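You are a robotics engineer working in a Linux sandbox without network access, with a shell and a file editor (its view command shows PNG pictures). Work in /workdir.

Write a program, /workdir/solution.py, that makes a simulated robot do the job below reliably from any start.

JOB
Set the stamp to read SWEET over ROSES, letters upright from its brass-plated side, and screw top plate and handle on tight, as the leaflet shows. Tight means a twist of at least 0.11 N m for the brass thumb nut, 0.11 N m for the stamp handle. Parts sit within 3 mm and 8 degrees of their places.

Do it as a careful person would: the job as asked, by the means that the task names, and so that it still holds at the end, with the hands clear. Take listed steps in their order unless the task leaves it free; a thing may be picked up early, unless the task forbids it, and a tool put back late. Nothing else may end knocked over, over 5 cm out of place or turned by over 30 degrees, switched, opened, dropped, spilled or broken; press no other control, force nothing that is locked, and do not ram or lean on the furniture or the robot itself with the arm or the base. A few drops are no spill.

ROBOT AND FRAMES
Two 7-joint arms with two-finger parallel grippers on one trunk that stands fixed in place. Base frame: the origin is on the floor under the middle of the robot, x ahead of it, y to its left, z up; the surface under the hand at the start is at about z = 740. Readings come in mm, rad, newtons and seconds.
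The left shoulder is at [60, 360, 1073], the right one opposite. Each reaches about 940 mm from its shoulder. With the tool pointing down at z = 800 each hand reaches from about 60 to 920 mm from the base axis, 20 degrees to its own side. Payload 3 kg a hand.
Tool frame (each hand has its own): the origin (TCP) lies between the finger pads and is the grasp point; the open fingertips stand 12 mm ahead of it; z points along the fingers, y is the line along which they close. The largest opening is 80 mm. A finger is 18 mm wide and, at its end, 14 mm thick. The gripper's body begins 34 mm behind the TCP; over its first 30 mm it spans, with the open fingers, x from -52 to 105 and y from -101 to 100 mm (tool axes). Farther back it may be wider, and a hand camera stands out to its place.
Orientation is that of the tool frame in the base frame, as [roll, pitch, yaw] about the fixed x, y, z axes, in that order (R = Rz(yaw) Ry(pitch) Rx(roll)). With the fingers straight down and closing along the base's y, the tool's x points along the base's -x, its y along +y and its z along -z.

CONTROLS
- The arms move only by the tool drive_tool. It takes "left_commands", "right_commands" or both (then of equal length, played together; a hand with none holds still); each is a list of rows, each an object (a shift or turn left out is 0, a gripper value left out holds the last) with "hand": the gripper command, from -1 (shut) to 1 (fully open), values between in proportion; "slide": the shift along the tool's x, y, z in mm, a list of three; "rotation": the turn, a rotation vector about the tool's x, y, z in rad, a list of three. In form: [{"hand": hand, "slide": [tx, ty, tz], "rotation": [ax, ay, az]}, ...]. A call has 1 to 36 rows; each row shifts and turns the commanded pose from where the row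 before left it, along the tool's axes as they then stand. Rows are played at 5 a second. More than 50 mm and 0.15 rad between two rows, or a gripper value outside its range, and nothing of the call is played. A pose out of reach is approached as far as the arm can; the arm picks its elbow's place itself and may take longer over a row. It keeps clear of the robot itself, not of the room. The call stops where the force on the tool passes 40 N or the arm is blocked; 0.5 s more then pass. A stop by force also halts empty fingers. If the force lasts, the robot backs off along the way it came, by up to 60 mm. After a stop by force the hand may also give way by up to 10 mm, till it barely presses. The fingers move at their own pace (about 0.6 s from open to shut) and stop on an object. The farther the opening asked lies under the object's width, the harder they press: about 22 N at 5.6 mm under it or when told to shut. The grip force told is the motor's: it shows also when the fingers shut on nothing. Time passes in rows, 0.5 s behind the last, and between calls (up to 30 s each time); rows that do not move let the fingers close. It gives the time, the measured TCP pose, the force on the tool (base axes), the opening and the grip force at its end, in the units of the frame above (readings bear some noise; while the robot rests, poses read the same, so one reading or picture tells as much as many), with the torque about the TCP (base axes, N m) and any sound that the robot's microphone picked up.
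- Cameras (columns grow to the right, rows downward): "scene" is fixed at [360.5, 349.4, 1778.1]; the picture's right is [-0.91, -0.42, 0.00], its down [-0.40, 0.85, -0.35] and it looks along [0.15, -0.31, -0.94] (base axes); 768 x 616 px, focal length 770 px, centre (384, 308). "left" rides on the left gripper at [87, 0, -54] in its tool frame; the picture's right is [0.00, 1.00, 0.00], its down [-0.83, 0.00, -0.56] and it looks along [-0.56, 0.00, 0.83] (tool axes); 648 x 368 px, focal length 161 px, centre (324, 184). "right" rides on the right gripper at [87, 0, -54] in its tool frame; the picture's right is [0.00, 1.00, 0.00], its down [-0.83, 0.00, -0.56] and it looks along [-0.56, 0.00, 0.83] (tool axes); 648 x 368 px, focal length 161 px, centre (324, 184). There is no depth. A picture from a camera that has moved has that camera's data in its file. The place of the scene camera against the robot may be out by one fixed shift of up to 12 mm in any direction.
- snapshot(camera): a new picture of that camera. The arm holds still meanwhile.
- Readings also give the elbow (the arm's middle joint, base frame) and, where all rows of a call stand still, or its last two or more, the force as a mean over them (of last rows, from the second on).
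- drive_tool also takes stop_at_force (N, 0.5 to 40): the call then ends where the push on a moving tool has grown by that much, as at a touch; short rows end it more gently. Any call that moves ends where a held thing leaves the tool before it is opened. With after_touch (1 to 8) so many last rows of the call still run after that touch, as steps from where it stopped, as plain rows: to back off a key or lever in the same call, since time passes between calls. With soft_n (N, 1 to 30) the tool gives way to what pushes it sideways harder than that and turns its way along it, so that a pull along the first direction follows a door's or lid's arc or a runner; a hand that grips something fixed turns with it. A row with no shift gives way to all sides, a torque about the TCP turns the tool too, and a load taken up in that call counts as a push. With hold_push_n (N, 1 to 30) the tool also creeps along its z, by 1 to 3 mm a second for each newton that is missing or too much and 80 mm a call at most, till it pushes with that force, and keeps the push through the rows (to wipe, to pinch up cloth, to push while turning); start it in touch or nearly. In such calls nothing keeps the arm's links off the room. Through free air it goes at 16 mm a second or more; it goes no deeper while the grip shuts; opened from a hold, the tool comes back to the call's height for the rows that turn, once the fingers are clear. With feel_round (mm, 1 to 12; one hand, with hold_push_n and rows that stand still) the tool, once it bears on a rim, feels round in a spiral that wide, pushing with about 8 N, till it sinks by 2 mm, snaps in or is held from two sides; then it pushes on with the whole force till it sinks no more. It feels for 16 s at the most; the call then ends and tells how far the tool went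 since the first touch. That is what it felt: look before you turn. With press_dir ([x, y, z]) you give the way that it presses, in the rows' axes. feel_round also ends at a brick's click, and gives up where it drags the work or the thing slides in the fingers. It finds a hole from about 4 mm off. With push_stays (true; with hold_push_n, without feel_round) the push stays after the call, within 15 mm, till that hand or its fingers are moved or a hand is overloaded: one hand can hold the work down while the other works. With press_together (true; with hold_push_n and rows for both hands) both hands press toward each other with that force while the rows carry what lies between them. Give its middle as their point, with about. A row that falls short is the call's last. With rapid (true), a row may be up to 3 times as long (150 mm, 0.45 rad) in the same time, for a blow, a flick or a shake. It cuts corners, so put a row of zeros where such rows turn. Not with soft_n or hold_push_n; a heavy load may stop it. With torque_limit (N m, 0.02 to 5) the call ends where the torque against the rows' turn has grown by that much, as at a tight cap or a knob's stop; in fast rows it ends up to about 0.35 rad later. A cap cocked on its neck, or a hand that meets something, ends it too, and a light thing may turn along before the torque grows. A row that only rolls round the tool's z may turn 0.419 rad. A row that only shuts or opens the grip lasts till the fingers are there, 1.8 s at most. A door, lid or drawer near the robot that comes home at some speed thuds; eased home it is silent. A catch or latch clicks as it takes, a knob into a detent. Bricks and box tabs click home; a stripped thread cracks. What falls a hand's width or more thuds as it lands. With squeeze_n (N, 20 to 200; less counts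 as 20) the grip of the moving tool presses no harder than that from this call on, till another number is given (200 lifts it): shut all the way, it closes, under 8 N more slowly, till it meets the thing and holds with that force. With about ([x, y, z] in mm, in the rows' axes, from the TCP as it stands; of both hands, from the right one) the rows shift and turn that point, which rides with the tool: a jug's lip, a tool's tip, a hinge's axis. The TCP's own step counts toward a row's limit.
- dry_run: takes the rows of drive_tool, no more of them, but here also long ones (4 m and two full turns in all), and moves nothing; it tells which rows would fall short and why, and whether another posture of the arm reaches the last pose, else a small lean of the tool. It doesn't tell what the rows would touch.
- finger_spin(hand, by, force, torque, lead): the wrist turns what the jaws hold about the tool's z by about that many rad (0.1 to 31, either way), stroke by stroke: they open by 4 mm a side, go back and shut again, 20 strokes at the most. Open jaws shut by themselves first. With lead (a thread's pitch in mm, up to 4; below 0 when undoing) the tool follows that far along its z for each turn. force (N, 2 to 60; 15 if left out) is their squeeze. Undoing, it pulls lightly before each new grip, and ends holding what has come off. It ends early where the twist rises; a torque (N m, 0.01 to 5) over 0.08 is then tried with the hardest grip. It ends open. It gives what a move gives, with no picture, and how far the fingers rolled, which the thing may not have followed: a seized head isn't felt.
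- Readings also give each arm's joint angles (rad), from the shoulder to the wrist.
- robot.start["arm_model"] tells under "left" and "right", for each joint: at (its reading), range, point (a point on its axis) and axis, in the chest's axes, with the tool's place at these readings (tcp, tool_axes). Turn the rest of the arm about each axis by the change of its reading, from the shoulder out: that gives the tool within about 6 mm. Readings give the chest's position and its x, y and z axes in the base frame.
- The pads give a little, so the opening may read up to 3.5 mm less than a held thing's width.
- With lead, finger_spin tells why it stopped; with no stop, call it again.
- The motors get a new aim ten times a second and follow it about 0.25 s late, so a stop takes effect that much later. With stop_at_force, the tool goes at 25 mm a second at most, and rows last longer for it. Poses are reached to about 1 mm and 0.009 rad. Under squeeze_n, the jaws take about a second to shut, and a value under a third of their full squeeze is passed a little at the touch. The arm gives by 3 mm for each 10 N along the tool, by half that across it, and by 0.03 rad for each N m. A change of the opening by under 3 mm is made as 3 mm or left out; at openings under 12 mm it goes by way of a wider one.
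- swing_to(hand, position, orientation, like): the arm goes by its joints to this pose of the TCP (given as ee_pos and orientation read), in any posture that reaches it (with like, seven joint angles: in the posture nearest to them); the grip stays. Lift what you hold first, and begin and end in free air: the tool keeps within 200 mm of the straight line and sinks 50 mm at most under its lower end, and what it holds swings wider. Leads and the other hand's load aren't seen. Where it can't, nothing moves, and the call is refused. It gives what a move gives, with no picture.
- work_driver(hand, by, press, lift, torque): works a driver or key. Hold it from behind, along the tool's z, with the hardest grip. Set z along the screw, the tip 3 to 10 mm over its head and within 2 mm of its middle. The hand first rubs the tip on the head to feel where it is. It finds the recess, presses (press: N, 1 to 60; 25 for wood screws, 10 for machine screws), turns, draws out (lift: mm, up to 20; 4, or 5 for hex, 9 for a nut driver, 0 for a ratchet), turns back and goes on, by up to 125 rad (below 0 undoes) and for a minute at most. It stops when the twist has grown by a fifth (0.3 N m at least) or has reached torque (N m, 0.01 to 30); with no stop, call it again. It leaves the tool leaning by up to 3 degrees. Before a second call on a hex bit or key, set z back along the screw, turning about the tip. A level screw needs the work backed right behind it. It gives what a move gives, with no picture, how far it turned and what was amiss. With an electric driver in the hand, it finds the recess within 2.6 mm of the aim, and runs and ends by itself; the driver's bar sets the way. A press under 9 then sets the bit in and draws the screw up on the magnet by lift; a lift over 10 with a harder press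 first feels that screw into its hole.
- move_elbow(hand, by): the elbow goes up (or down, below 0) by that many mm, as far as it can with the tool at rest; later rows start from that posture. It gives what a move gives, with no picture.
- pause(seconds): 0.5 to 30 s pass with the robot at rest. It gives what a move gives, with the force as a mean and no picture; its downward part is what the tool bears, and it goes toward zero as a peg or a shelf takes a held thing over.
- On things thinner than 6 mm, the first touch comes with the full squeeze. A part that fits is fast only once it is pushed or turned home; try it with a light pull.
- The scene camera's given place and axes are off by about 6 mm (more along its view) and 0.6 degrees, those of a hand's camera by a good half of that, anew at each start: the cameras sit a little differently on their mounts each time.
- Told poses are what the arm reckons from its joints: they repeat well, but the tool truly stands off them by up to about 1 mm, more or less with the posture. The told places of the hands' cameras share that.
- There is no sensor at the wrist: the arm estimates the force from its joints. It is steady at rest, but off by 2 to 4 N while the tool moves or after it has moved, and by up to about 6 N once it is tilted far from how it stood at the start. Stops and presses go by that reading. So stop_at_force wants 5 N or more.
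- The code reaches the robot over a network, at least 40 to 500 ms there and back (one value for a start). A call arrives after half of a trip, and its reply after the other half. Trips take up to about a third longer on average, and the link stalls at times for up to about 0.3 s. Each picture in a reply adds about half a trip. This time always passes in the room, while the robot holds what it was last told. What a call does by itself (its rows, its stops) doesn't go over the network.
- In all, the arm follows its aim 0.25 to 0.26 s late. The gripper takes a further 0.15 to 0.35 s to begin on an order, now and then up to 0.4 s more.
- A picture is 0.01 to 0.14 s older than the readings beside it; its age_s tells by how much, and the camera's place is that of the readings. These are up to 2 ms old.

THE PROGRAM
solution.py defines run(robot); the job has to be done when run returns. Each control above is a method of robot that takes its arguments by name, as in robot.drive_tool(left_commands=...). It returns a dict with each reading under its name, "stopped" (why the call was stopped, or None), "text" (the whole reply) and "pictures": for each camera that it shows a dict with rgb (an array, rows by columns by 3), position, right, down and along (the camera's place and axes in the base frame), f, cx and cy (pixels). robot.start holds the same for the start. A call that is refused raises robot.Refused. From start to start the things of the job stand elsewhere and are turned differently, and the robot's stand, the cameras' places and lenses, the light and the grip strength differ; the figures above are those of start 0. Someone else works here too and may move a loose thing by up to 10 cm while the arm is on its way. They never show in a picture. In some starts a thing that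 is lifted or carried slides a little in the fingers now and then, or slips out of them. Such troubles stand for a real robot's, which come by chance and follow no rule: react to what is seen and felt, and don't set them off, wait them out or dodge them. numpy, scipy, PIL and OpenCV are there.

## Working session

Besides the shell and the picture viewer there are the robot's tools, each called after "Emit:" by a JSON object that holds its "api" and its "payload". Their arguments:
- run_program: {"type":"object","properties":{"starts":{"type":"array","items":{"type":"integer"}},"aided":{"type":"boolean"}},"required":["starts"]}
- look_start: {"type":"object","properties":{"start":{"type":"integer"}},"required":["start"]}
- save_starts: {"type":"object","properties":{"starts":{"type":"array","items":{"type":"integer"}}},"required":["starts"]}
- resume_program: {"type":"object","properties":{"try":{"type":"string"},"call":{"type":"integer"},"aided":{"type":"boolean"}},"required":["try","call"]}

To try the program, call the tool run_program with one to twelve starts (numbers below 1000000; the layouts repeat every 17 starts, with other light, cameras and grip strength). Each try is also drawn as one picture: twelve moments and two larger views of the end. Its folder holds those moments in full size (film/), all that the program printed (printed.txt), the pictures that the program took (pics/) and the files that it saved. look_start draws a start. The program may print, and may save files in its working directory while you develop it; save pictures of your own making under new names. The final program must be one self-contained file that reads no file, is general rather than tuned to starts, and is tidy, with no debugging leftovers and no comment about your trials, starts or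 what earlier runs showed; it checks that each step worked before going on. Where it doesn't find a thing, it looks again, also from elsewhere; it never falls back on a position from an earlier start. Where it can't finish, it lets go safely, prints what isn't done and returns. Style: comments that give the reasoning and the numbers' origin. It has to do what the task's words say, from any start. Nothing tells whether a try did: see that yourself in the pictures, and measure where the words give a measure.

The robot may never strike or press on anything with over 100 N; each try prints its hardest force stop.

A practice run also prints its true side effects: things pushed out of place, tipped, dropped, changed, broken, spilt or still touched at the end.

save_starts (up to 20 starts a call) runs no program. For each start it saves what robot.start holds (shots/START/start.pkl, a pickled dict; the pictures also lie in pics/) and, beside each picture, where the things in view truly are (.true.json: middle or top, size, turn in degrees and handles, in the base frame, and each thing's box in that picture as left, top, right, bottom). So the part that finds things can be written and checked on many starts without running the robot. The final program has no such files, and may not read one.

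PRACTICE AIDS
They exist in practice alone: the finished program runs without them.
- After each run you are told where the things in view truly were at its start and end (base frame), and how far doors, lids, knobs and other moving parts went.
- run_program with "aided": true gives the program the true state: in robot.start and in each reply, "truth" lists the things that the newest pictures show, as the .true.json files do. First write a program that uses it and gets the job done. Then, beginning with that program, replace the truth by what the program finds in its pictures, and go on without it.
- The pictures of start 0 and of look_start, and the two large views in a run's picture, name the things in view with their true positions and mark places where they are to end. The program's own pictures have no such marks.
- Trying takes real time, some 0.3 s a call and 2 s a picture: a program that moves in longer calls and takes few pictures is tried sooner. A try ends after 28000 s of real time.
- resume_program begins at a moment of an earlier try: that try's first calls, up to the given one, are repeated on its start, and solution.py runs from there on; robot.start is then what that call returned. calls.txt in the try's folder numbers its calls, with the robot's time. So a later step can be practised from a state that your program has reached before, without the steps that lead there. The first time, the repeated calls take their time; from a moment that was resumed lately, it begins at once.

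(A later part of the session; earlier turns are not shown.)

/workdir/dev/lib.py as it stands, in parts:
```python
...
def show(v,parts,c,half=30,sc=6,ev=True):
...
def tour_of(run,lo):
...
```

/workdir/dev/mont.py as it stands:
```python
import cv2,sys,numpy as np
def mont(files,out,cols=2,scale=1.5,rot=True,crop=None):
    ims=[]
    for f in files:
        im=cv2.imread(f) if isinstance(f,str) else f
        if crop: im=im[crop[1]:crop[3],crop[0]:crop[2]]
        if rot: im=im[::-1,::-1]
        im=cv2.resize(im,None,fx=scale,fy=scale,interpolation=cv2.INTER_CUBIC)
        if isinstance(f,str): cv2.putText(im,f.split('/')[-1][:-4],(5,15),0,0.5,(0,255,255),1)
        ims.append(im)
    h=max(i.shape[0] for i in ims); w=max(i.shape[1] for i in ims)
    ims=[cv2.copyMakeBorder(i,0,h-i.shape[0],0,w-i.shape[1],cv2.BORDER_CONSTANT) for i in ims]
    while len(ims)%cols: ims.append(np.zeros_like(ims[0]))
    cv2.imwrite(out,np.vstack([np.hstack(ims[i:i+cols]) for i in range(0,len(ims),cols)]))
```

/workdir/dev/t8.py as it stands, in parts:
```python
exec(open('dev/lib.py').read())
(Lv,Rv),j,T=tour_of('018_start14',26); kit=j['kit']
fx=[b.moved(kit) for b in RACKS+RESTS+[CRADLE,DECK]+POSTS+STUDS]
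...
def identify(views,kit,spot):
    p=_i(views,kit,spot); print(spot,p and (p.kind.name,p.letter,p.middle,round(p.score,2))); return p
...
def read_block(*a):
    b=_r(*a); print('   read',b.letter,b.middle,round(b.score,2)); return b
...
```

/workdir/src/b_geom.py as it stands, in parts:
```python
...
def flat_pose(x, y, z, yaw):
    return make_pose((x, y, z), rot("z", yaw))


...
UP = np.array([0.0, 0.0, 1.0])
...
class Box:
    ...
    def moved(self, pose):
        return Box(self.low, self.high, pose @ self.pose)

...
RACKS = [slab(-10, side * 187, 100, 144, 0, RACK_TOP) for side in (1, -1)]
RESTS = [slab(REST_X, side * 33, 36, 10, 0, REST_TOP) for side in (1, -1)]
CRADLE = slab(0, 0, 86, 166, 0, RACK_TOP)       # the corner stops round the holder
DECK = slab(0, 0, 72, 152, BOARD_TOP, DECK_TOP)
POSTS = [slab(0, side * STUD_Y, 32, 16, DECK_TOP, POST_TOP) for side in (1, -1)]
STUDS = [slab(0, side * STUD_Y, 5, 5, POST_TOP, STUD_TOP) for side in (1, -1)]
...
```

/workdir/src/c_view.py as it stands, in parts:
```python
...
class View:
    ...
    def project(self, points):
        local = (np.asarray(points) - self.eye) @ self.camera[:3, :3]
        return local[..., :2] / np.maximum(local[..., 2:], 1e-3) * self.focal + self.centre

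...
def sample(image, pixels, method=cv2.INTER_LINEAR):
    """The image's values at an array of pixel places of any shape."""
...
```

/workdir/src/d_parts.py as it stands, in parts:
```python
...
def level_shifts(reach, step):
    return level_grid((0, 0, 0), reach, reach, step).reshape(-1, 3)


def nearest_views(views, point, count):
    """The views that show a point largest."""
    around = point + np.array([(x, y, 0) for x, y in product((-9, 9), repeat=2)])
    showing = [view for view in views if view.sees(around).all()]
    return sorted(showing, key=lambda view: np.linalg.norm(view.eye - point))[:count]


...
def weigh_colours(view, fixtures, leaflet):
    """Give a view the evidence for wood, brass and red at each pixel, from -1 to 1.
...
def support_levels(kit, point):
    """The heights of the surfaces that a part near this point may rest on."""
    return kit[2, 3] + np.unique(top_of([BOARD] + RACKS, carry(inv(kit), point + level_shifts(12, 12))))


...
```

```bash
cd /workdir && cat src/g_job.py
```

```text
# --------------------------------------------------------------------------------------
# The job
# --------------------------------------------------------------------------------------
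@dataclass
class Step:
    name: str
    kind: Kind
    seat: np.ndarray        # the part's pose in the holder's frame
    letter: str = None


PLATE_TOP = POST_TOP + PLATE_THICK
# The leaflet's order. A letter reads toward the holder's -y when seen from the brass plate.
STEPS = ([Step(f"letter {k % 5 + 1} of {WORDS[k // 5]}", LETTER,
               flat_pose(*POCKETS[k], DECK_TOP - HEAD_FOOT, -np.pi / 2), letter)
          for k, letter in enumerate("".join(WORDS))]
         + [Step("the top plate", PLATE, flat_pose(0, 0, POST_TOP, 0)),
            Step("the left thumb nut", NUT, flat_pose(0, STUD_Y, PLATE_TOP, 0)),
            Step("the right thumb nut", NUT, flat_pose(0, -STUD_Y, PLATE_TOP, 0)),
            Step("the handle", HANDLE, flat_pose(0, 0, PLATE_TOP, 0))])

# Heights over the seat at which a part is free of it, has surely entered, and is lowered
# to, and how far off its middle it still enters.
FITS = {LETTER.name: (18.5, 11.0, 8.5, 0.45), PLATE.name: (16.0, 4.0, -3.0, 0.7),
        NUT.name: (10.0, 6.4, 0.0, 1.0), HANDLE.name: (11.0, 7.4, 0.0, 1.0)}
TWISTS = {NUT.name: 0.165, HANDLE.name: 0.22}    # well over the 0.11 asked: the reading is coarse
PITCH = 0.8                                     # of the M5 studs

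LOOKOUTS = ((560, 220, 1000, 0.2), (700, 350, 1050, 0.2), (450, 120, 1050, 0.0))    # x, y, z, lean
# Each arm's views of its half of the kit: x, y, z, yaw, lean. The first six cover the
# table; the turned and leaning ones tell the camera's place on the hand from the kit's.
TOUR = ((-200, 290, 160, 0, 0), (-200, 90, 160, 0, 0), (-60, 90, 160, 0, 0), (50, 90, 160, 0, 0),
        (50, 290, 160, 0, 0), (-60, 290, 160, 0, 0), (-10, 187, 110, 1.4, 0),
        (-40, 187, 110, 0, 0.4), (0, 187, 110, 0, -0.4), (-10, 187, 110, -1.4, 0))
HOVER = 50.0            # over a grip: the camera sees the part clear of the fingers


class Job:
    def __init__(self, robot):
        readings = dict(robot.start)
        self.arms = [Arm(robot, name, readings) for name in ("left", "right")]
        self.kit = None
        self.holder = np.eye(4)         # its pose in the kit's frame
        self.leaflet, self.heaps = [], np.zeros((0, 3))
        self.loose, self.done = [], []
        self.placed = None              # the plan by which this step's part got to its seat

    # ---- What is where -----------------------------------------------------------------
    def seat(self, step):
        return self.kit @ self.holder @ step.seat

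    def fitted_boxes(self, but=None):
        return [box for step in self.done if step.kind is not but
                for box in Part(step.kind, self.seat(step)).boxes()]

    def fixtures(self):
        return [box.moved(self.kit) for box in RACKS + RESTS + [CRADLE, DECK] + POSTS + STUDS]

    def relief(self, without=None):
        boxes = [BOARD.moved(self.kit)] + self.fixtures() + self.fitted_boxes() + self.leaflet
        boxes += [box for part in self.loose if part is not without for box in part.boxes()]
        return Relief(self.kit[2, 3], boxes, self.heaps)

    def forget(self, part):
        self.loose = [other for other in self.loose if other is not part]

    def look_out(self):
        for x, y, z, lean in LOOKOUTS:
            for arm in self.arms:
                arm.move(tool_pose((x, arm.side * y, z), 0, lean))
            kit = find_kit([arm.look() for arm in self.arms])
            if kit is not None:
                self.kit = at_height(kit, TABLE_Z)
                return
        raise Mishap("the project board was not found")

    def level(self, arm):
        """Touch the empty holder's deck, so that the arm knows its height over the kit."""
        deck, relief = carry(self.kit, UP * DECK_TOP), self.relief()
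        tool = min((grip_pose(deck, deck[2], yaw, 0) for yaw in ALL_ROUND),
                   key=lambda tool: effort(arm, relief, shifted(tool, 20 * UP), 0))
        height = self.touch(arm, tool, 25, 25)
        if height is None:
            self.kit = None
            raise Mishap("the holder was not met where it was seen")
        arm.zero = height

    def tour(self, arm):
        if arm.zero is None:
            self.level(arm)
        views = []
        for x, y, z, yaw, lean in TOUR:
            place = carry(self.kit, (x, arm.side * y, z))
            pose = tool_pose(place, arm.heading(place) + arm.side * yaw if yaw else 0, lean)
            for _ in range(30):
                if arm.strain(pose) > 1.5:
                    pose = shifted(pose, 10 * unit((arm.shoulder - place) * (1, 1, 0)))
            self.travel(arm, pose, 80)
            views.append(arm.look())
        return views

    def survey(self):
        """Calibrate the cameras and find all that lies about."""
        tours = [self.tour(arm) for arm in self.arms]
        for arm, views in zip(self.arms, tours):
            arm.mount, kit, share = calibrate(views, self.kit)
            if share < 0.6:
                self.kit = None
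                raise Mishap("the board is not where it was")
            self.kit = kit
        everything = tours[0] + tours[1]
        self.leaflet, self.heaps = find_surroundings(everything, self.kit)
        for view in everything:
            weigh_colours(view, self.fixtures() + self.fitted_boxes(), self.leaflet)
        for step in self.done:
            explain(everything, Part(step.kind, self.seat(step)))
        self.loose = []
        for arm, views in zip(self.arms, tours):
            for part in find_parts(views, self.kit, (-50, arm.side * 215), 300, 215):
                self.loose.append(part)
                explain(everything, part)
        if all(step.kind is not PLATE for step in self.done):
            self.loose += filter(None, [find_plate(everything, self.kit, (REST_X, 0), 160, 200)])

    def screens(self):
        """What hides things from the cameras; the plate is clear."""
        return [box.moved(self.kit) for box in [DECK] + POSTS] + self.fitted_boxes(but=PLATE)

    def measure_holder(self, view, hiding=()):
        """Bring the kit's and the holder's frames up to date."""
        screens = self.screens() + list(hiding)
        kit = sight_kit(view, self.kit, screens)
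        if kit is None:
            raise Mishap("the board is not where it was")
        self.kit, self.holder = kit, inv(kit) @ sight_holder(view, kit, len(self.done), screens)

    # ---- Moving ------------------------------------------------------------------------
    def high(self, pose):
        return at_height(pose, max(pose[2, 3], self.kit[2, 3] + TRAVEL))

    def cross(self, arm, goal, opening=None):
        """Rise, go over everything to the place above goal, and come down to it."""
        points = hand_points(round(arm.opening if opening is None else opening))
        if arm.holds():
            points = np.vstack([points] + [box.surface(5) for box in Part(arm.grip.kind, arm.grip.hold).boxes()])
        for a, b in ((arm.tool, self.high(arm.tool)), (None, self.high(goal)), (self.high(goal), goal)):
            if a is None:
                arm.move(*route(arm, self.relief(), arm.tool, b, points), opening=opening)
            elif abs(a[2, 3] - b[2, 3]) > 2:
                arm.move(b, step=25)

    def park(self, arm):
        rest = tool_pose((380, arm.side * 480, 1000))       # out of the other arm's way
        if np.linalg.norm((arm.tool - rest)[:3, 3]) > 10:
            try:
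                self.cross(arm, rest)
            except Mishap:
                arm.retreat(rest)

    def travel(self, arm, goal, opening=None):
        self.park(self.arms[arm is self.arms[0]])
        self.cross(arm, goal, opening)

    def touch(self, arm, tool, above, below):
        """How far over this pose the shut fingers meet something; None if they don't."""
        self.travel(arm, shifted(tool, above * UP), 0)
        height = (arm.tool - tool)[2, 3] if arm.feel(shifted(tool, -below * UP)) else None
        arm.move(shifted(tool, (above + max(height or 0, 0)) * UP), step=15)
        return height

    # ---- Picking up and putting down ---------------------------------------------------
    def choose(self, step, shifts):
        """The part to take for a step, how to take it, and whether that is to its seat."""
        parts = ([part for part in self.loose if part.kind is step.kind and part.letter == step.letter]
                 or [part for part in self.loose if part.kind is step.kind and part.letter is None])
        if not parts:
            raise Mishap("its part was not found")
        reliefs = [self.relief(part) for part in parts]
        options = [(plan_seating(self.arms, relief, part, self.seat(step)), part)
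                   for part, relief in zip(parts, reliefs)]
        seating, part = min(options, key=lambda option: option[0].cost)
        if seating.cost > 4 + 2 * shifts:       # awkward: a second grip from an open place is safer
            options = [(plan_shifting(self.arms, relief, part, self.kit), part)
                       for part, relief in zip(parts, reliefs)]
            shifting, other = min(options, key=lambda option: option[0].cost)
            if shifting.cost < seating.cost:
                return other, shifting, False
        if seating.cost == np.inf:
            raise Mishap("its part is out of reach")
        return part, seating, True

    def confirm(self, part, plan):
        """Look at a part from over its grip. If it is where it was, fit the grip to it."""
        arm, tool = plan.arm, plan.grip.tool
        yaw, lean = tool_angles(tool)
        opening, relief = max(plan.grip.opening, 46), self.relief(part)

        def drawback(hover):
            aslant = max(0.0, 0.65 - steepness(carry(hover, CAMERA), part))
            return (effort(arm, relief, hover, opening) + 25 * aslant
                    + 3 * abs(tool_angles(hover)[1]) + (hover - tool)[2, 3] / 40)

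        leans = {np.clip(lean, -limit, limit) for limit in (0.25, 0.4, 1.2)}
        self.travel(arm, min((tool_pose(tool[:3, 3] + height * UP, yaw, other)
                              for height in (HOVER, HOVER + 20, HOVER + 45) for other in leans), key=drawback), opening)
        view = arm.look()
        sight_kit(view, self.kit, self.screens())
        weigh_colours(view, self.fixtures() + self.fitted_boxes(), self.leaflet)
        found = recognise(view, self.kit, part)
        if found is None:
            raise Mishap(f"the {part.kind.name} is not where it was")
        change = found.pose @ inv(part.pose)
        same = (np.linalg.norm(found.middle - part.middle) < 2.5 and np.abs(change - np.eye(4))[:3, :3].max() < 0.15
                and found.letter == part.letter)
        part.pose, part.letter = found.pose, found.letter
        plan.grip.tool = tool_pose(carry(change, tool[:3, 3]) - view.lifted * UP, yaw + yaw_of(change), lean)
        return same

    def pick(self, part, plan):
        """Grip the part and lift it."""
        arm, grip = plan.arm, plan.grip
        arm.move(shifted(grip.tool, HOVER * UP), opening=grip.opening)
        if arm.feel(grip.tool, 5, 8) and arm.tool[2, 3] > grip.tool[2, 3] + 3:
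            arm.failures.append(grip.tool)
            raise Mishap(f"the fingers met something over the {part.kind.name}")
        arm.settle(grip.tool, 0.5, 2)
        arm.set_opening(0)
        if abs(arm.opening - (grip.width - 0.8)) > 1.6:     # the pads give by 0.8 mm
            arm.failures.append(grip.tool)
            arm.set_opening(grip.opening)
            raise Mishap(f"the grip on the {part.kind.name} failed")
        # The fingers centre it along their line; across it, it stays where it was.
        grip.hold = shifted(grip.hold, (inv(arm.tool) @ grip.tool)[:3, 3] * (1, 0, 1))
        arm.grip = grip
        self.forget(part)

    def put_down(self, arm, release):
        grip = arm.grip
        self.travel(arm, shifted(release, 14 * UP))
        if not arm.feel(shifted(release, -8 * UP), 2):
            raise Mishap(f"the {grip.kind.name} met no ground")
        pose = arm.tool @ grip.hold
        arm.let_go(grip.opening)
        arm.move(shifted(arm.tool, 40 * UP), step=10)
        return pose

    def fetch(self, step):
        """Get the step's part into the fingers, upright and so that it can be seated."""
        shifts = 0
        for _ in range(16):
            part, plan, direct = self.choose(step, shifts)
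            if not self.confirm(part, plan):
                continue
            self.pick(part, plan)
            if direct:
                return plan
            kind = part.kind
            down = Part(kind, self.put_down(plan.arm, plan.release), letter=part.letter)
            if kind is PLATE:
                down.pose = laid_down(self.kit, down.pose)
            else:       # it settles into the nearest of its ways to rest
                tilt, height = min(kind.rests, key=lambda rest: abs(rest[0] - down.tilt))
                yaw = np.arctan2(*down.pose[1::-1, 2]) if np.sin(tilt) > 0.1 else yaw_of(down.pose)
                level = support_levels(self.kit, down.middle).max()
                down.pose = resting(kind, (*down.middle[:2], level + height), yaw, tilt)
            self.loose.append(down)
            shifts += 1
        raise Mishap("its part could not be got ready")

    # ---- Seating -----------------------------------------------------------------------
    def aim(self, step, plan):
        """Carry the part over its seat and measure both; gives the tool's pose for home."""
        arm, kind, hold = plan.arm, step.kind, plan.grip.hold
        turn = inv(self.seat(step)) @ plan.release @ hold       # the symmetry that was chosen
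        turn = flat_pose(0, 0, 0, yaw_of(turn) if kind is not LETTER else 0)
        self.travel(arm, self.high(plan.release))
        view = arm.look()
        self.measure_holder(view, Part(kind, view.tool @ hold).boxes() * (kind is not PLATE))
        if kind is LETTER:      # the pockets are tight: see where it lies across the fingers
            seen = match_face([view], [view.tool @ hold], 6, step.letter)
            off = (inv(view.tool) @ seen.pose - hold)[0, 3]
            if seen.score < 0.45 or abs(off) > 4:
                raise Mishap("the block has slid in the fingers")
            hold = shifted(hold, (0.8 * off, 0, 0))
        home = self.seat(step) @ turn @ inv(hold)
        return tool_pose(home[:3, 3] - view.lifted * UP, *tool_angles(home))

    def insert(self, arm, kind, home):
        """Lower the part until it enters. Where it stands on a rim, lift it and try the
        likeliest place that is left; sliding it over the rim would drag the board along."""
        free, entered, lowest, play = FITS[kind.name]
        step, start = 0.15, free + 6        # it may hang lower in the fingers than is known
        places = level_grid((0, 0, 0), 4, 4, step)
        belief = 1 / (1 + (places ** 2).sum(-1) / 1.5) ** 3
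        for _ in range(25):
            chance = ndimage.gaussian_filter(belief, 0.6 * play / step)
            goal = shifted(home, places[np.unravel_index(chance.argmax(), chance.shape)])
            arm.move(shifted(goal, start * UP), step=15)
            arm.settle(shifted(goal, start * UP))
            arm.feel(shifted(goal, lowest * UP))
            off = (arm.tool - home)[:3, 3]
            if off[2] < entered:
                return
            if kind is LETTER and off[2] > HEAD_FOOT + 1.5:
                raise Mishap("the block has slid in the fingers")
            apart = np.abs(places - off)[..., :2].max(-1)
            belief[apart < play] *= 0.1
            if kind is LETTER:      # the narrower rubber goes in from 1.5 mm off, and 3 mm deep
                belief[(apart < 1.0) if off[2] > HEAD_FOOT - 1.3 else (apart > 1.7)] *= 0.3
            start = max(free, off[2] + 2.5)
            arm.move(at_height(arm.tool, home[2, 3] + start))
        raise Mishap(f"the {kind.name} did not enter")

    def release(self, arm, home):
        """The fingers don't fit between the letters: a block drops the last bit by itself."""
        if arm.grip.kind is LETTER:
            arm.move(at_height(arm.tool, home[2, 3] + 10.5))
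        arm.let_go(arm.grip.width + 12)

    def gap(self, step):
        """Press lightly on the placed part's top; returns how far it is over its seat."""
        arm, top = self.placed.arm, carry(self.seat(step), UP * step.kind.height)
        tool = grip_pose(top, top[2], *tool_angles(self.placed.release))
        arm.move(at_height(arm.tool, max(arm.tool[2, 3], tool[2, 3] + 18)), step=15)    # before the fingers shut
        return self.touch(arm, tool, 18, 7)

    def screw(self, step):
        """Spin the part down its stud until it twice takes the twist and sinks no more."""
        arm, kind, seat = self.placed.arm, step.kind, self.seat(step)
        twist, stops, last = TWISTS[kind.name], 0, np.inf
        # The fingertips stay 1.5 mm higher than they first took it, well clear of the plate.
        around = grip_pose(seat[:3, 3], seat[2, 3] + kind.height - kind.grip_depth + 1.5,
                           *tool_angles(self.placed.release))
        if arm.holds():
            arm.spin(2 * np.pi, PITCH, twist)       # a first turn, to catch the thread
        for _ in range(12):
            gap = self.gap(step)
            if gap is None or not -2 < gap < FITS[kind.name][0]:
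                self.placed = None
                raise Mishap(f"the {kind.name} is not on its stud")
            if last - gap < 0.3:
                if stops >= 2 and gap < 1.5:
                    return
                if not stops:                       # the fingers slip round it before that twist
                    twist = max(twist - 0.02, 0.13)
            arm.set_opening(kind.width + 16)
            arm.feel(around, 4, 8)
            turn = np.clip(2 * np.pi * (gap / PITCH + 1), 2 * np.pi, 31)
            stops, last = stops + 1 if arm.spin(turn, PITCH / 8, twist) else 0, gap
        raise Mishap(f"the {kind.name} did not get tight")

    def verify(self, step):
        """Feel that the part is down on its seat, and read a letter once more."""
        arm, gap = self.placed.arm, self.gap(step)
        seated = gap is not None and abs(gap) < 1.5
        if seated and step.kind is LETTER:
            arm.move(self.high(arm.tool), step=15, opening=40)
            view = arm.look()
            self.measure_holder(view, Part(LETTER, self.seat(step)).boxes())
            seated = match_face([view], [self.seat(step)], 3, step.letter).score > 0.6
        if not seated:
            self.placed = None
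            raise Mishap(f"{step.name} is not seated")

    def do(self, step):
        if self.placed is None:
            plan = self.fetch(step)
            home = self.aim(step, plan)
            self.insert(plan.arm, step.kind, home)
            self.placed = plan
            if step.kind.name not in TWISTS:
                self.release(plan.arm, home)
        if step.kind.name in TWISTS:
            self.screw(step)
        else:
            self.verify(step)
        self.placed = None
        self.done.append(step)

    # ---- The whole ---------------------------------------------------------------------
    def free_hands(self):
        """After a mishap: put back what is still held, and raise the hands."""
        for arm in self.arms:
            if arm.holds():
                try:
                    self.put_down(arm, arm.grip.tool)
                except Mishap as mishap:
                    print(f"Putting the part back: {mishap}.")
            arm.let_go(min(max(arm.opening + 10, 36), 80))

    def work(self):
        mishaps = 0
        while len(self.done) < len(STEPS) and mishaps < 6:
            try:
                if mishaps:
                    self.free_hands()
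                if self.kit is None:
                    self.look_out()
                self.survey()
                for step in STEPS[len(self.done):]:
                    self.do(step)
            except Mishap as mishap:
                print(f"At {STEPS[len(self.done)].name}: {mishap}.")
                mishaps += 1

    def finish(self):
        try:
            self.free_hands()
            for arm in self.arms if self.kit is not None else ():
                self.park(arm)
        except Mishap as mishap:
            print(f"Clearing the hands: {mishap}.")
        left = [step.name for step in STEPS[len(self.done):]]
        print("Not done: " + ", ".join(left) + "." if left else "The stamp is set and screwed tight.")


def run(robot):
    job = Job(robot)
    job.work()
    job.finish()
```

```bash
cd /workdir && cat dev/hooks.py dev/lib.py dev/res.py dev/sub.py dev/v.py dev/t2.py dev/build.sh; df -h . | tail -1; du -sh runs
```

```text
# ---- development hooks ----
import pickle as _pickle, traceback as _tb, time as _time
np.set_printoptions(suppress=True, precision=2, linewidth=200)
_LOG = []
_TR = open("trace.txt", "w")
_N = [0]
_STATE = {}
def _p(*a):
    print(f"[{_N[0]:3d} {_STATE.get('clock', 0):6.1f}]", *a, file=_TR, flush=True)
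_look0 = Arm.look
def _look(self):
    view = _look0(self)
    reply = _STATE['reply']; picture = reply["pictures"][self.name]
    meta = {k: v for k, v in picture.items() if k != "rgb"}; meta['position'] = self.levelled(meta['position'])
    _LOG.append(dict(arm=self.name, meta=meta, png=cv2.imencode(".png", picture["rgb"])[1], tool=self.tool, opening=self.opening,
                     mount=np.array(self.mount), truth=reply.get("truth"), clock=self.readings["clock"], call=_N[0],
                     who=[f.name for f in _tb.extract_stack()[-8:-1]], joints=self.readings[self.name + "_joint angles"]))
    return view
Arm.look = _look
class _Robot:
    def __init__(s, r): s._r = r; s.start = r.start; s.Refused = r.Refused
    def __getattr__(s, n):
        f = getattr(s._r, n)
        def g(**kw):
            _N[0] += 1
            out = _STATE['reply'] = f(**kw)
            _STATE['clock'] = out.get('clock', _STATE.get('clock', 0))
            extra = [l for l in out['text'].split('\n') if l and not l.startswith(('left', 'right', 'chest', 'clock', 'stopped', 'stops so far'))] if n != 'snapshot' else []
            h = kw.get('hand') or ('left' if 'left_commands' in kw else 'right')
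            if n != 'snapshot' and out[h + '_elbow'][2] < 1100: extra.append(f"ELBOW {out[h + '_elbow']}")
            if n == 'finger_spin' or extra or (out.get('stopped') and 'as much as was asked' not in out['stopped']):
                _p('     *', n, h, out.get('stopped'), extra, out[h + '_ee_pos'], out[h + '_width'])
            return out
        return g
def _truth(point):
    T = [t for t in (_LOG[-1]['truth'] or []) if 'centre' in t and t['name'] not in ('stamp holder', 'stamp project board')]
    if not T: return ''
    t = min(T, key=lambda t: np.linalg.norm(np.subtract(t['centre'], point)))
    return f"T:{t['name'][-5:]} {np.subtract(t['centre'], point)} tilt {t.get('tilt')}"
def _ang(t): return np.array(tool_angles(t))
def _wrap(owner, name, after=None, before=None):
    f = owner[name] if isinstance(owner, dict) else getattr(owner, name)
    def g(*a, **k):
        if before: before(*a, **k)
        try:
            out = f(*a, **k)
        except Mishap as e:
            if not getattr(e, 'told', 0): _p('!!! MISHAP in', name, e); e.told = 1
            raise
        if after: after(out, *a, **k)
        return out
    if isinstance(owner, dict): owner[name] = g
    else: setattr(owner, name, g)
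def _caller(): return [f.name for f in _tb.extract_stack() if f.name not in ('g', '<lambda>', '_caller', '_feel', '_face', '_outl')][-1]
G = globals()
_wrap(Job, 'survey', lambda o, j: _p('survey', j.kit[:3, 3], [(p.letter or p.kind.name[:5]) + ('' if p.tilt < .05 else f'~{p.tilt:.1f}') + str(np.round(p.middle[:2]).astype(int)) for p in j.loose], [a.mount[:3] for a in j.arms]))
def _save(j, s):
    _p('== ', s.name, s.letter or '')
    _STATE.setdefault('jobs', {})[_N[0]] = dict(kit=j.kit, holder=j.holder, leaflet=[(b.low, b.high, b.pose) for b in j.leaflet], heaps=j.heaps,
        loose=[(p.kind.name, p.pose, p.letter) for p in j.loose], done=len(j.done), mounts=[a.mount for a in j.arms], zeros=[a.zero for a in j.arms])
_wrap(Job, 'do', before=_save)
_wrap(Job, 'choose', lambda o, j, s, n: _p('  plan', 'seat' if o[2] else 'SHIFT', o[0].letter, np.round(o[0].middle), f'tilt {o[0].tilt:.1f}', o[1].arm.name, f'cost {o[1].cost:.1f}', _ang(o[1].grip.tool), '>', _ang(o[1].release), np.round(o[1].release[:2, 3]), o[1].grip.opening))
_wrap(G, 'recognise', lambda o, v, k, p: _p(f'  recog #{len(_LOG) - 1}', None if o is None else (o.letter, round(o.score, 2), o.middle - p.middle), f'dz {v.tool[2, 3] - _LOG[-1]["tool"][2, 3]:.2f}', _truth((o or p).middle)))
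_wrap(Job, 'pick', lambda o, j, p, pl: _p('  picked w', pl.arm.opening, 'miss', (inv(pl.arm.tool) @ pl.grip.tool)[:3, 3]))
_wrap(Job, 'measure_holder', lambda o, j, v, p=(): _p(f'  holder #{len(_LOG) - 1}', j.kit[:2, 3], f'{yaw_of(j.kit) * 1000:.1f}', j.holder[:2, 3], f'{yaw_of(j.holder) * 1000:.1f}', f'dz {v.tool[2, 3] - _LOG[-1]["tool"][2, 3]:.2f}'))
def _face(o, v, poses, *a):
    if _caller() in ('aim', 'verify'): _p('  face', _caller(), round(o.score, 2), 'tool-frame shift', v[0].tool[:3, :3].T @ (o.pose - poses[0])[:3, 3], _truth(o.middle))
_wrap(G, 'match_face', _face)
def _outl(o, v, kind, poses, *a):
    if _caller() in ('aim', 'verify'): _p('  outline', _caller(), round(o[0].score, 2), (o[0].pose - poses[0])[:3, 3], _truth(o[0].middle))
_wrap(G, 'match_outline', _outl)
_wrap(Job, 'insert', before=lambda j, a, k, h: _STATE.update(home=h))
def _feel(o, arm, goal, *a, **k):
    if _caller() == 'insert': _p('    peck', (goal - _STATE['home'])[:2, 3], '->', (arm.tool - _STATE['home'])[:3, 3], o, arm.readings[arm.name + '_contact_force'])
    elif _caller() == 'touch': pass
    elif o: _p('    touch in', _caller(), (arm.tool - goal)[:3, 3], arm.readings[arm.name + '_contact_force'])
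_wrap(Arm, 'feel', _feel)
_wrap(Job, 'touch', lambda o, j, a, *r: _p('    gap', a.name, o and round(o, 2)))
for _n in ('put_down', 'aim', 'screw', 'verify', 'confirm', 'cross'): _wrap(Job, _n)
_run = job if "job" in globals() else run
def run(robot):
    try:
        _run(_Robot(robot))
    finally:
        _pickle.dump(_LOG, open("log.pkl", "wb")); _pickle.dump(_STATE.get('jobs'), open("jobs.pkl", "wb"))
import sys,pickle,time,os,glob,json
SRC=[f for f in sorted(glob.glob('/workdir/src/*.py'))]
exec(''.join(open(f).read() for f in SRC))
sys.path.insert(0,'/workdir/dev')
from mont import mont
np.set_printoptions(suppress=True,precision=2,linewidth=170)
def load(run):
    if not os.path.exists(run): run=sorted(glob.glob(f'/workdir/runs/{run}'))[-1]
    out=[]
    for r in pickle.load(open(run+'/log.pkl','rb')):
        p=dict(r['meta']); p['rgb']=cv2.imdecode(r['png'],1)
        v=View(p,r['tool'],r['opening'],r['mount']); v.arm=r['arm']; v.truth=r['truth']; v.who=r['who']; v.clock=r['clock']; v.joints=r['joints']
        out.append(v)
    return out
def bgr(v): return np.ascontiguousarray(v.rgb[...,::-1])
def survey(run):
    V=load(run); out={}
    kit=find_kit(V[:2])
    for a in('left','right'):
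        W=[v for v in V[2:] if v.arm==a]; S=W[:10]
        m,k,sh=calibrate(S,at_height(kit,TABLE_Z))
        for v in W: v.set_mount(m); v.kit=k; v.mount=m
        out[a]=(k,S,W[10:])
    T=[]
    for v in V:
        for t in v.truth or []:
            if not any(t['name']==o['name'] and np.linalg.norm(np.subtract(t['centre'],o['centre']))<4 for o in T): T.append(t)
    return out,T
def cached(run):
    f='/workdir/dev/cache_'+run+'.pkl'
    if not os.path.exists(f):
        o,T=survey(run); pickle.dump({a:(k,S[0].mount) for a,(k,S,C) in o.items()},open(f,'wb'))
    c=pickle.load(open(f,'rb')); V=load(run); out={}
    for a,(k,m) in c.items():
        W=[v for v in V[2:] if v.arm==a]
        for v in W: v.set_mount(m); v.kit=k; v.mount=m
        out[a]=(k,W[:10],W[10:])
    T=[]
    for v in V:
        for t in v.truth or []:
            if not any(t['name']==o['name'] and np.linalg.norm(np.subtract(t['centre'],o['centre']))<4 for o in T): T.append(t)
    return out,T
def labelled(run):
    """truth at start with letters, from the longest listing"""
    V=load(run); best=None; T=[]
    import re
    s=int(run.split('start')[-1])%17
    from lay import truth
    lists=[json.load(open(f))['things'] for f in glob.glob(f'/workdir/shots/{s}/pics/*.true.json')]+[v.truth for v in V if v.truth]
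    L=max(lists,key=lambda l:sum(t['name']=='letter block' for t in l))
    B=[t for t in L if t['name']=='letter block']; assert len(B)==10
    return [(np.array(t['centre']),l) for t,l in zip(B,'SWEETROSES')]
def show(v,parts,c,half=30,sc=6,ev=True):
    p=v.project(c); x0,y0=int(p[0])-half,int(p[1])-half
    im=window(v.rgb,np.array([x0,y0]),(2*half,2*half)).astype(float); im=np.clip(im*230/max(np.percentile(im,99),1),0,255).astype(np.uint8)
    im=cv2.resize(im[...,::-1],None,fx=sc,fy=sc,interpolation=cv2.INTER_CUBIC)
    out=[im]
    if ev:
        e=window(v.evidence,np.array([x0,y0]),(2*half,2*half)); out.append(cv2.resize((e*127+127).astype(np.uint8),None,fx=sc,fy=sc,interpolation=cv2.INTER_NEAREST))
    for im in out:
      for part in parts:
        for pts,_ in part.kind.pieces:
            q=(v.project(carry(part.pose,pts))-(x0,y0)+.5)*sc-.5
            cv2.polylines(im,[cv2.convexHull(q.astype(np.int32))],True,(255,255,0),1)
    return np.vstack(out)
def tour_of(run,lo):
    V=load(run); out=[]
    hi=lo
    while hi<len(V) and 'tour' in V[hi].who and (hi==lo or not(V[hi].arm=='left' and V[hi-1].arm=='right')): hi+=1
    J=pickle.load(open(glob.glob(f'/workdir/runs/{run}')[0]+'/jobs.pkl','rb')); L=pickle.load(open(glob.glob(f'/workdir/runs/{run}')[0]+'/log.pkl','rb'))
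    ks=[k for k in J if k>=L[hi-1]['call']]; j=J[min(ks) if ks else max(J)]
    for a,m in zip(('left','right'),j['mounts']):
        W=[v for v in V[lo:hi] if v.arm==a]
        for v in W: v.set_mount(m)
        out.append(W)
    j['leaflet']=[Box(*b) for b in j['leaflet']]
    T=[]
    for v in V[lo:hi]:
        for t in v.truth or []:
            if 'tilt' in t and not any(t['name']==o['name'] and np.linalg.norm(np.subtract(t['centre'],o['centre']))<4 for o in T): T.append(t)
    return out,j,T
# res.py RUN CALL : builds solution.py that resumes with the job state of the last step start <= CALL
import sys,pickle,base64,os
run,call=sys.argv[1],int(sys.argv[2]); J=pickle.load(open(f'runs/{run}/jobs.pkl','rb')); k=max(c for c in J if c<=call)
open('/tmp/res.py','w').write(f'''
_J = _pickle.loads(__import__("base64").b64decode({base64.b64encode(pickle.dumps(J[k]))!r}))
_init0, _survey0 = Job.__init__, Job.survey
def _init(j, robot):
    _init0(j, robot); _N[0] = {k}
    j.kit, j.holder, j.heaps, j.leaflet = _J["kit"], _J["holder"], _J["heaps"], [Box(*b) for b in _J["leaflet"]]
    j.loose = [Part({{k.name: k for k in (LETTER, NUT, HANDLE, PLATE)}}[n], p, 1, l) for n, p, l in _J["loose"]]; j.done = STEPS[:_J["done"]]
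    for a, m, z in zip(j.arms, _J["mounts"], _J["zeros"]): a.mount, a.zero, a.first_posture = m, z, [0.049, -0.583, 0.021, 2.618, 0.014, 1.107, 0.061]
def _skip(j, *a): Job.survey = _survey0
Job.__init__, Job.survey = _init, _skip
_start0 = _Robot.__init__
def _start(s, r):
    _start0(s, r); s.start = dict(r.start)
    for h in ("left", "right"): s.start.update({{k: v for k, v in r.drive_tool(**{{h + "_commands": [{{}}]}}).items() if k.startswith(h)}})
_Robot.__init__ = _start
''')
os.system('dev/build.sh dev/hooks.py /tmp/res.py '+' '.join(sys.argv[3:])); print('resume at',k)
def sub(f,a,b):
    s=open(f).read(); assert s.count(a)==1,(f,a,s.count(a)); open(f,'w').write(s.replace(a,b))
def cut(f,a,b,new):
    s=open(f).read(); assert s.count(a)==1,(f,a,s.count(a)); i=s.index(a); j=s.index(b,i+len(a)) if b else len(s); open(f,'w').write(s[:i]+new+s[j:])
A,B,C,D,E,F,G=('src/a_head.py','src/b_geom.py','src/c_view.py','src/d_parts.py','src/e_arm.py','src/f_plan.py','src/g_job.py'); H='dev/hooks.py'
# v.py RUN idx... : montage of logged pictures
exec(open('dev/lib.py').read())
V=load(sys.argv[1]); sc=float(os.environ.get('SC',1.5)); crop=eval(os.environ.get('CROP','None'))
mont([bgr(V[int(i)]) for i in sys.argv[2:]],'viz/a.png',cols=int(os.environ.get('COLS',2)),scale=sc,crop=crop)
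exec(open('dev/lib.py').read())
_rb=read_block; SC=[]
def read_block(*a):
    b=_rb(*a); SC.append(b); return b
def one(run):
    o,T=cached(run); L=labelled(run); found=[]; VV=o['left'][1]+o['right'][1]; del SC[:]; t0=time.time()
    lf,cl=find_surroundings(VV,o['left'][0])
    for a,(k,S,C) in o.items():
        fx=[b.moved(k) for b in RACKS+RESTS+[CRADLE,DECK]+POSTS+STUDS]
        for v in S: weigh_colours(v,fx,lf)
    for a,(k,S,C) in o.items():
        for p in find_parts(S,k,(-50,(1 if a=='left' else -1)*215),300,215): found.append(p); explain(VV,p)
    pl=find_plate(VV,k,(-125,0),160,200)
    bad=[]; real=[]; false=[0]
    for p in found:
        t=min([t for t in T if 'centre' in t],key=lambda t:np.linalg.norm(t['centre']-p.middle)); e=np.linalg.norm(t['centre']-p.middle)
        l=min(L,key=lambda x:np.linalg.norm(x[0]-p.middle))[1]
        if e>4.5 or (p.letter and p.letter!=l) or (t['name']=='letter block' and t['tilt']<5 and not p.letter): bad.append((p.kind.name,p.letter,l,round(e,1),round(p.score,2),np.round(p.middle)))
    for b in SC:
        t=min([t for t in T if 'centre' in t],key=lambda t:np.linalg.norm(t['centre']-b.middle))
        (real if t['name']=='letter block' and t['tilt']<5 and np.linalg.norm(t['centre']-b.middle)<4 else false).append(b.score)
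    print(run,len(found),'plate',pl and round(pl.score,2),'real',np.sort(real)[:3],'false',np.round(max(false),2),bad,f'{time.time()-t0:.0f}s',flush=True)
if __name__=='__main__':
    from multiprocessing import Pool
    cv2.setNumThreads(1)
    Pool(2).map(one,sys.argv[1:] or [os.path.basename(f)[6:-4] for f in sorted(glob.glob('dev/cache_*'))],1)
#!/bin/bash
# build.sh [extra files...]  -> solution.py
cd /workdir; cat src/*.py "$@" > solution.py; python3 -m py_compile solution.py && wc -l solution.py
/dev/vda        252G  3.6G   78G   5% /
2.1G	runs
```

```bash
cd /workdir && export OMP_NUM_THREADS=1 OPENBLAS_NUM_THREADS=1 && cat > dev/t9.py <<'EOF'
exec(open('dev/lib.py').read())
(Lv,Rv),j,T=tour_of('018_start14',26)
kit=j['kit']; fx=[b.moved(kit) for b in RACKS+RESTS+[CRADLE,DECK]+POSTS+STUDS]
for v in Lv+Rv: weigh_colours(v,fx,j['leaflet'])
for t in T: print(t['name'],t['centre'],t['tilt'])
ims=[]
for c in ((527,141,765),(635,277,765)):
    t=min(T,key=lambda t:np.linalg.norm(np.subtract(t['centre'],c))); c=np.array(t['centre'],float)
    near=nearest_views(Lv,c-8*UP,5)
    print(c,[round(np.linalg.norm(v.eye-c)) for v in near], support_levels(kit,c))
    for v in near[:4]: ims.append(show(v,[],c,half=28,sc=5))
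    b=read_block(near[:3],flat_pose(*c[:2],c[2]-16,0),5,np.arange(0,6.28,np.pi/12)); print(b.letter,b.score)
    print('colour gate',np.mean([sample(view.evidence[..., 0], view.project(c-8*UP + level_shifts(14,1.4))) > 0.5 for view in near]))
    print(identify(Lv,kit,c-8*UP))
mont(ims,'viz/a.png',cols=4,scale=1)
EOF
python3 dev/t9.py
```

```text
letter block [790.0, -282.0, 756.0] 0
letter block [527.0, 141.0, 765.0] 0
letter block [508.0, -154.0, 765.0] 0
letter block [581.0, 276.0, 765.0] 0
letter block [491.0, 105.0, 765.0] 0
letter block [629.0, -306.0, 765.0] 0
letter block [708.0, -299.0, 765.0] 0
letter block [634.0, 277.0, 765.0] 0
letter block [398.0, -102.0, 756.0] 0
letter block [690.0, 35.0, 767.0] 0
clear top plate [547.0, -10.0, 764.0] 0
brass thumb nut [726.0, 219.0, 756.0] 0
brass thumb nut [749.0, 305.0, 747.0] 0
stamp handle [455.0, -176.0, 753.0] 79
stamp project board [617.0, -10.0, 748.0] 0
stamp holder [672.0, -9.0, 773.0] 0
stamp leaflet [886.0, 29.0, 873.0] 0
[527. 141. 765.] [176, 180, 201, 235, 236] [749.]
W 0.7937082648277283
colour gate 0.39183673469387753
None
[634. 277. 765.] [146, 156, 189, 205, 219] [749.]
S 0.8544023036956787
colour gate 0.30612244897959184
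None
```

View /workdir/viz/a.png

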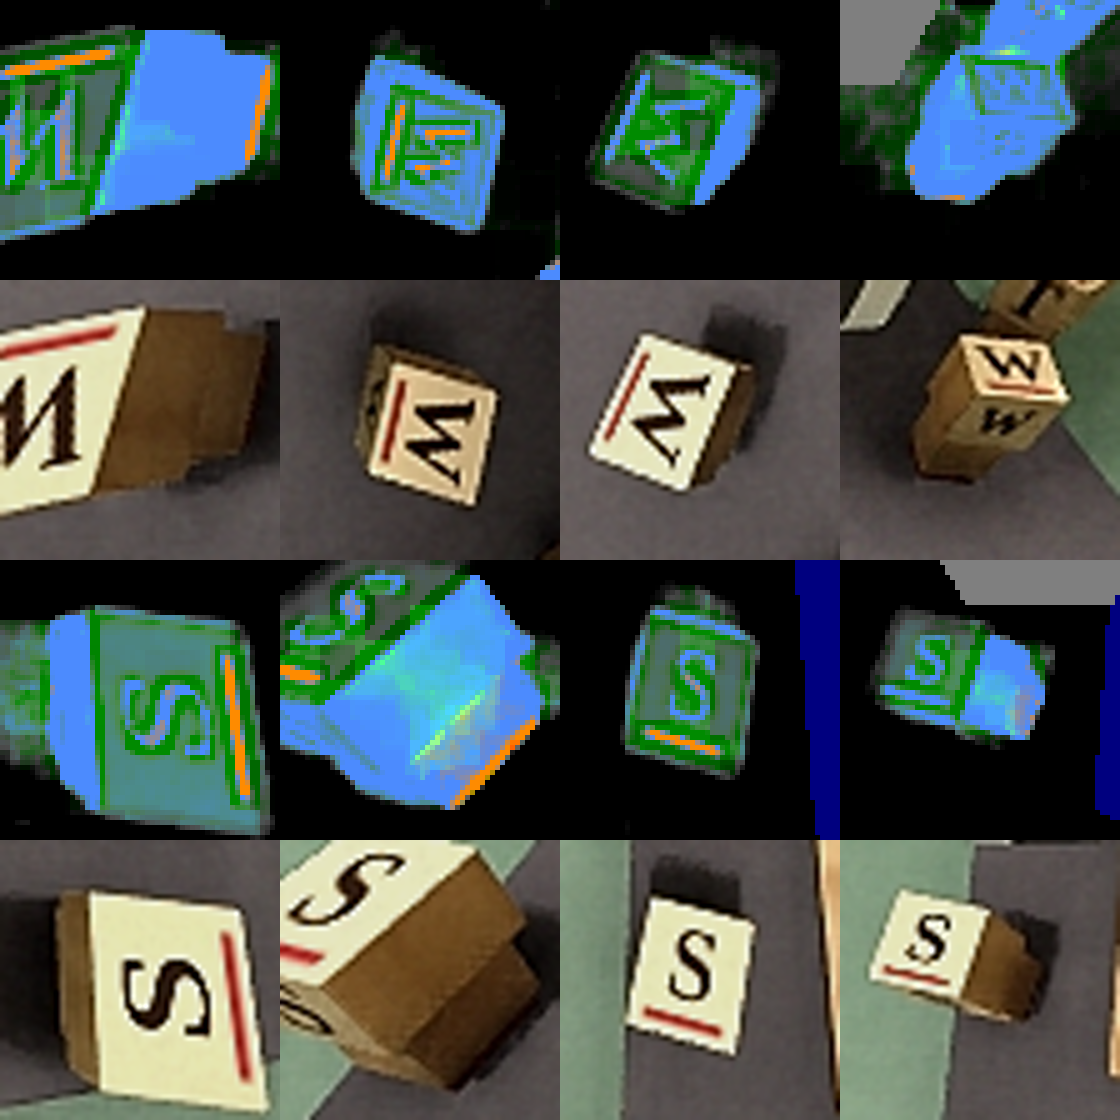

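```bash
cd /workdir && for d in runs/01[4-8]_start*; do n=$(grep -c '== ' $d/trace.txt 2>/dev/null); echo "$(basename $d) steps $n: $(grep -h 'MISHAP' $d/trace.txt | sed 's/.*MISHAP in //' | cut -c1-48 | sort | uniq -c | tr '\n' ';' | tr -s ' ')"; done; grep -h -i "left the tool\|leaves\|slid" runs/01[4-8]*/trace.txt | cut -c1-200 | head -30
```

```text
014_start1 steps 3:  3 aim the block has slid in the fingers;
014_start4 steps 3:  3 confirm the block is not where it was;
015_start1 steps 11:  2 choose its part was not found; 1 verify letter 4 of ROSES is not seated;
015_start4 steps 15:  1 choose its part was not found; 1 measure_holder the board is not where it was; 1 verify the right thumb nut is not seated;
015_start7 steps 15:  1 choose its part was not found; 1 confirm the top plate is not where it was; 1 verify the right thumb nut is not seated;
016_start0 steps 10:  5 choose its part was not found; 1 verify letter 5 of SWEET is not seated;
016_start1 steps 15:  1 aim the block has slid in the fingers;
016_start2 steps 15:  5 choose its part was not found; 1 verify letter 5 of ROSES is not seated;
016_start3 steps 15:  6 confirm the block is not where it was;
016_start4 steps 7:  4 choose its part was not found; 1 pick the grip on the block failed; 1 verify letter 2 of SWEET is not seated;
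016_start5 steps 13:  7 cross the right arm fell short;
017_start5 steps : 
018_start10 steps 14: 
018_start11 steps 14: 
018_start12 steps 15:  1 aim the block has slid in the fingers;
018_start13 steps 15:  4 choose its part was not found; 1 cross the left arm was stopped: stopped in row 9; 1 insert the block has slid in the fingers;
018_start14 steps 7:  5 choose its part was not found; 1 cross the right arm was stopped: stopped in row ;
018_start15 steps 0:  6 cross the right arm fell short;
018_start16 steps 19:  1 aim the block has slid in the fingers; 1 confirm the block is not where it was; 1 cross the left arm was stopped: stopped in row 3; 1 cross the left arm was stopped: stopped in row 4; 1 cross the right arm was stopped: stopped in row ; 1 insert the thumb nut did not enter;
018_start6 steps 0:  6 cross the right arm fell short;
018_start8 steps 11:  5 choose its part was not found; 1 insert the block did not enter;
018_start9 steps 14: 
[ 58   90.6] !!! MISHAP in aim the block has slid in the fingers
[120  191.4] !!! MISHAP in aim the block has slid in the fingers
[181  287.5] !!! MISHAP in aim the block has slid in the fingers
[284  424.6] !!! MISHAP in aim the block has slid in the fingers
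[237  357.4] !!! MISHAP in aim the block has slid in the fingers
[159  229.3] !!! MISHAP in insert the block has slid in the fingers
[342  494.1]      * drive_tool left stopped in row 9 (left hand): the held thing left the tool; the commanded pose is now the measured one [] [660.0, 149.5, 841.5] 0.0
[342  494.1] !!! MISHAP in cross the left arm was stopped: stopped in row 9 (left hand): the held thing left the tool; the commanded pose is now the measured one
[ 96  152.0]      * drive_tool right stopped in row 4 (right hand): the held thing left the tool; the commanded pose is now the measured one [] [545.4, 127.6, 843.6] 0.0
[ 96  152.0] !!! MISHAP in cross the right arm was stopped: stopped in row 4 (right hand): the held thing left the tool; the commanded pose is now the measured one
[ 66  105.1] !!! MISHAP in aim the block has slid in the fingers
[289  433.6]      * drive_tool right stopped in row 5 (right hand): the held thing left the tool; the commanded pose is now the measured one [] [644.9, -141.3, 841.3] 0.0
[289  433.6] !!! MISHAP in cross the right arm was stopped: stopped in row 5 (right hand): the held thing left the tool; the commanded pose is now the measured one
[489  714.1]      * drive_tool left stopped in row 4 (left hand): the held thing left the tool; the commanded pose is now the measured one [] [596.1, 90.2, 841.5] 40.0
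[489  714.1] !!! MISHAP in cross the left arm was stopped: stopped in row 4 (left hand): the held thing left the tool; the commanded pose is now the measured onegrep: runs/017_start5/trace.txt: No such file or directory
```

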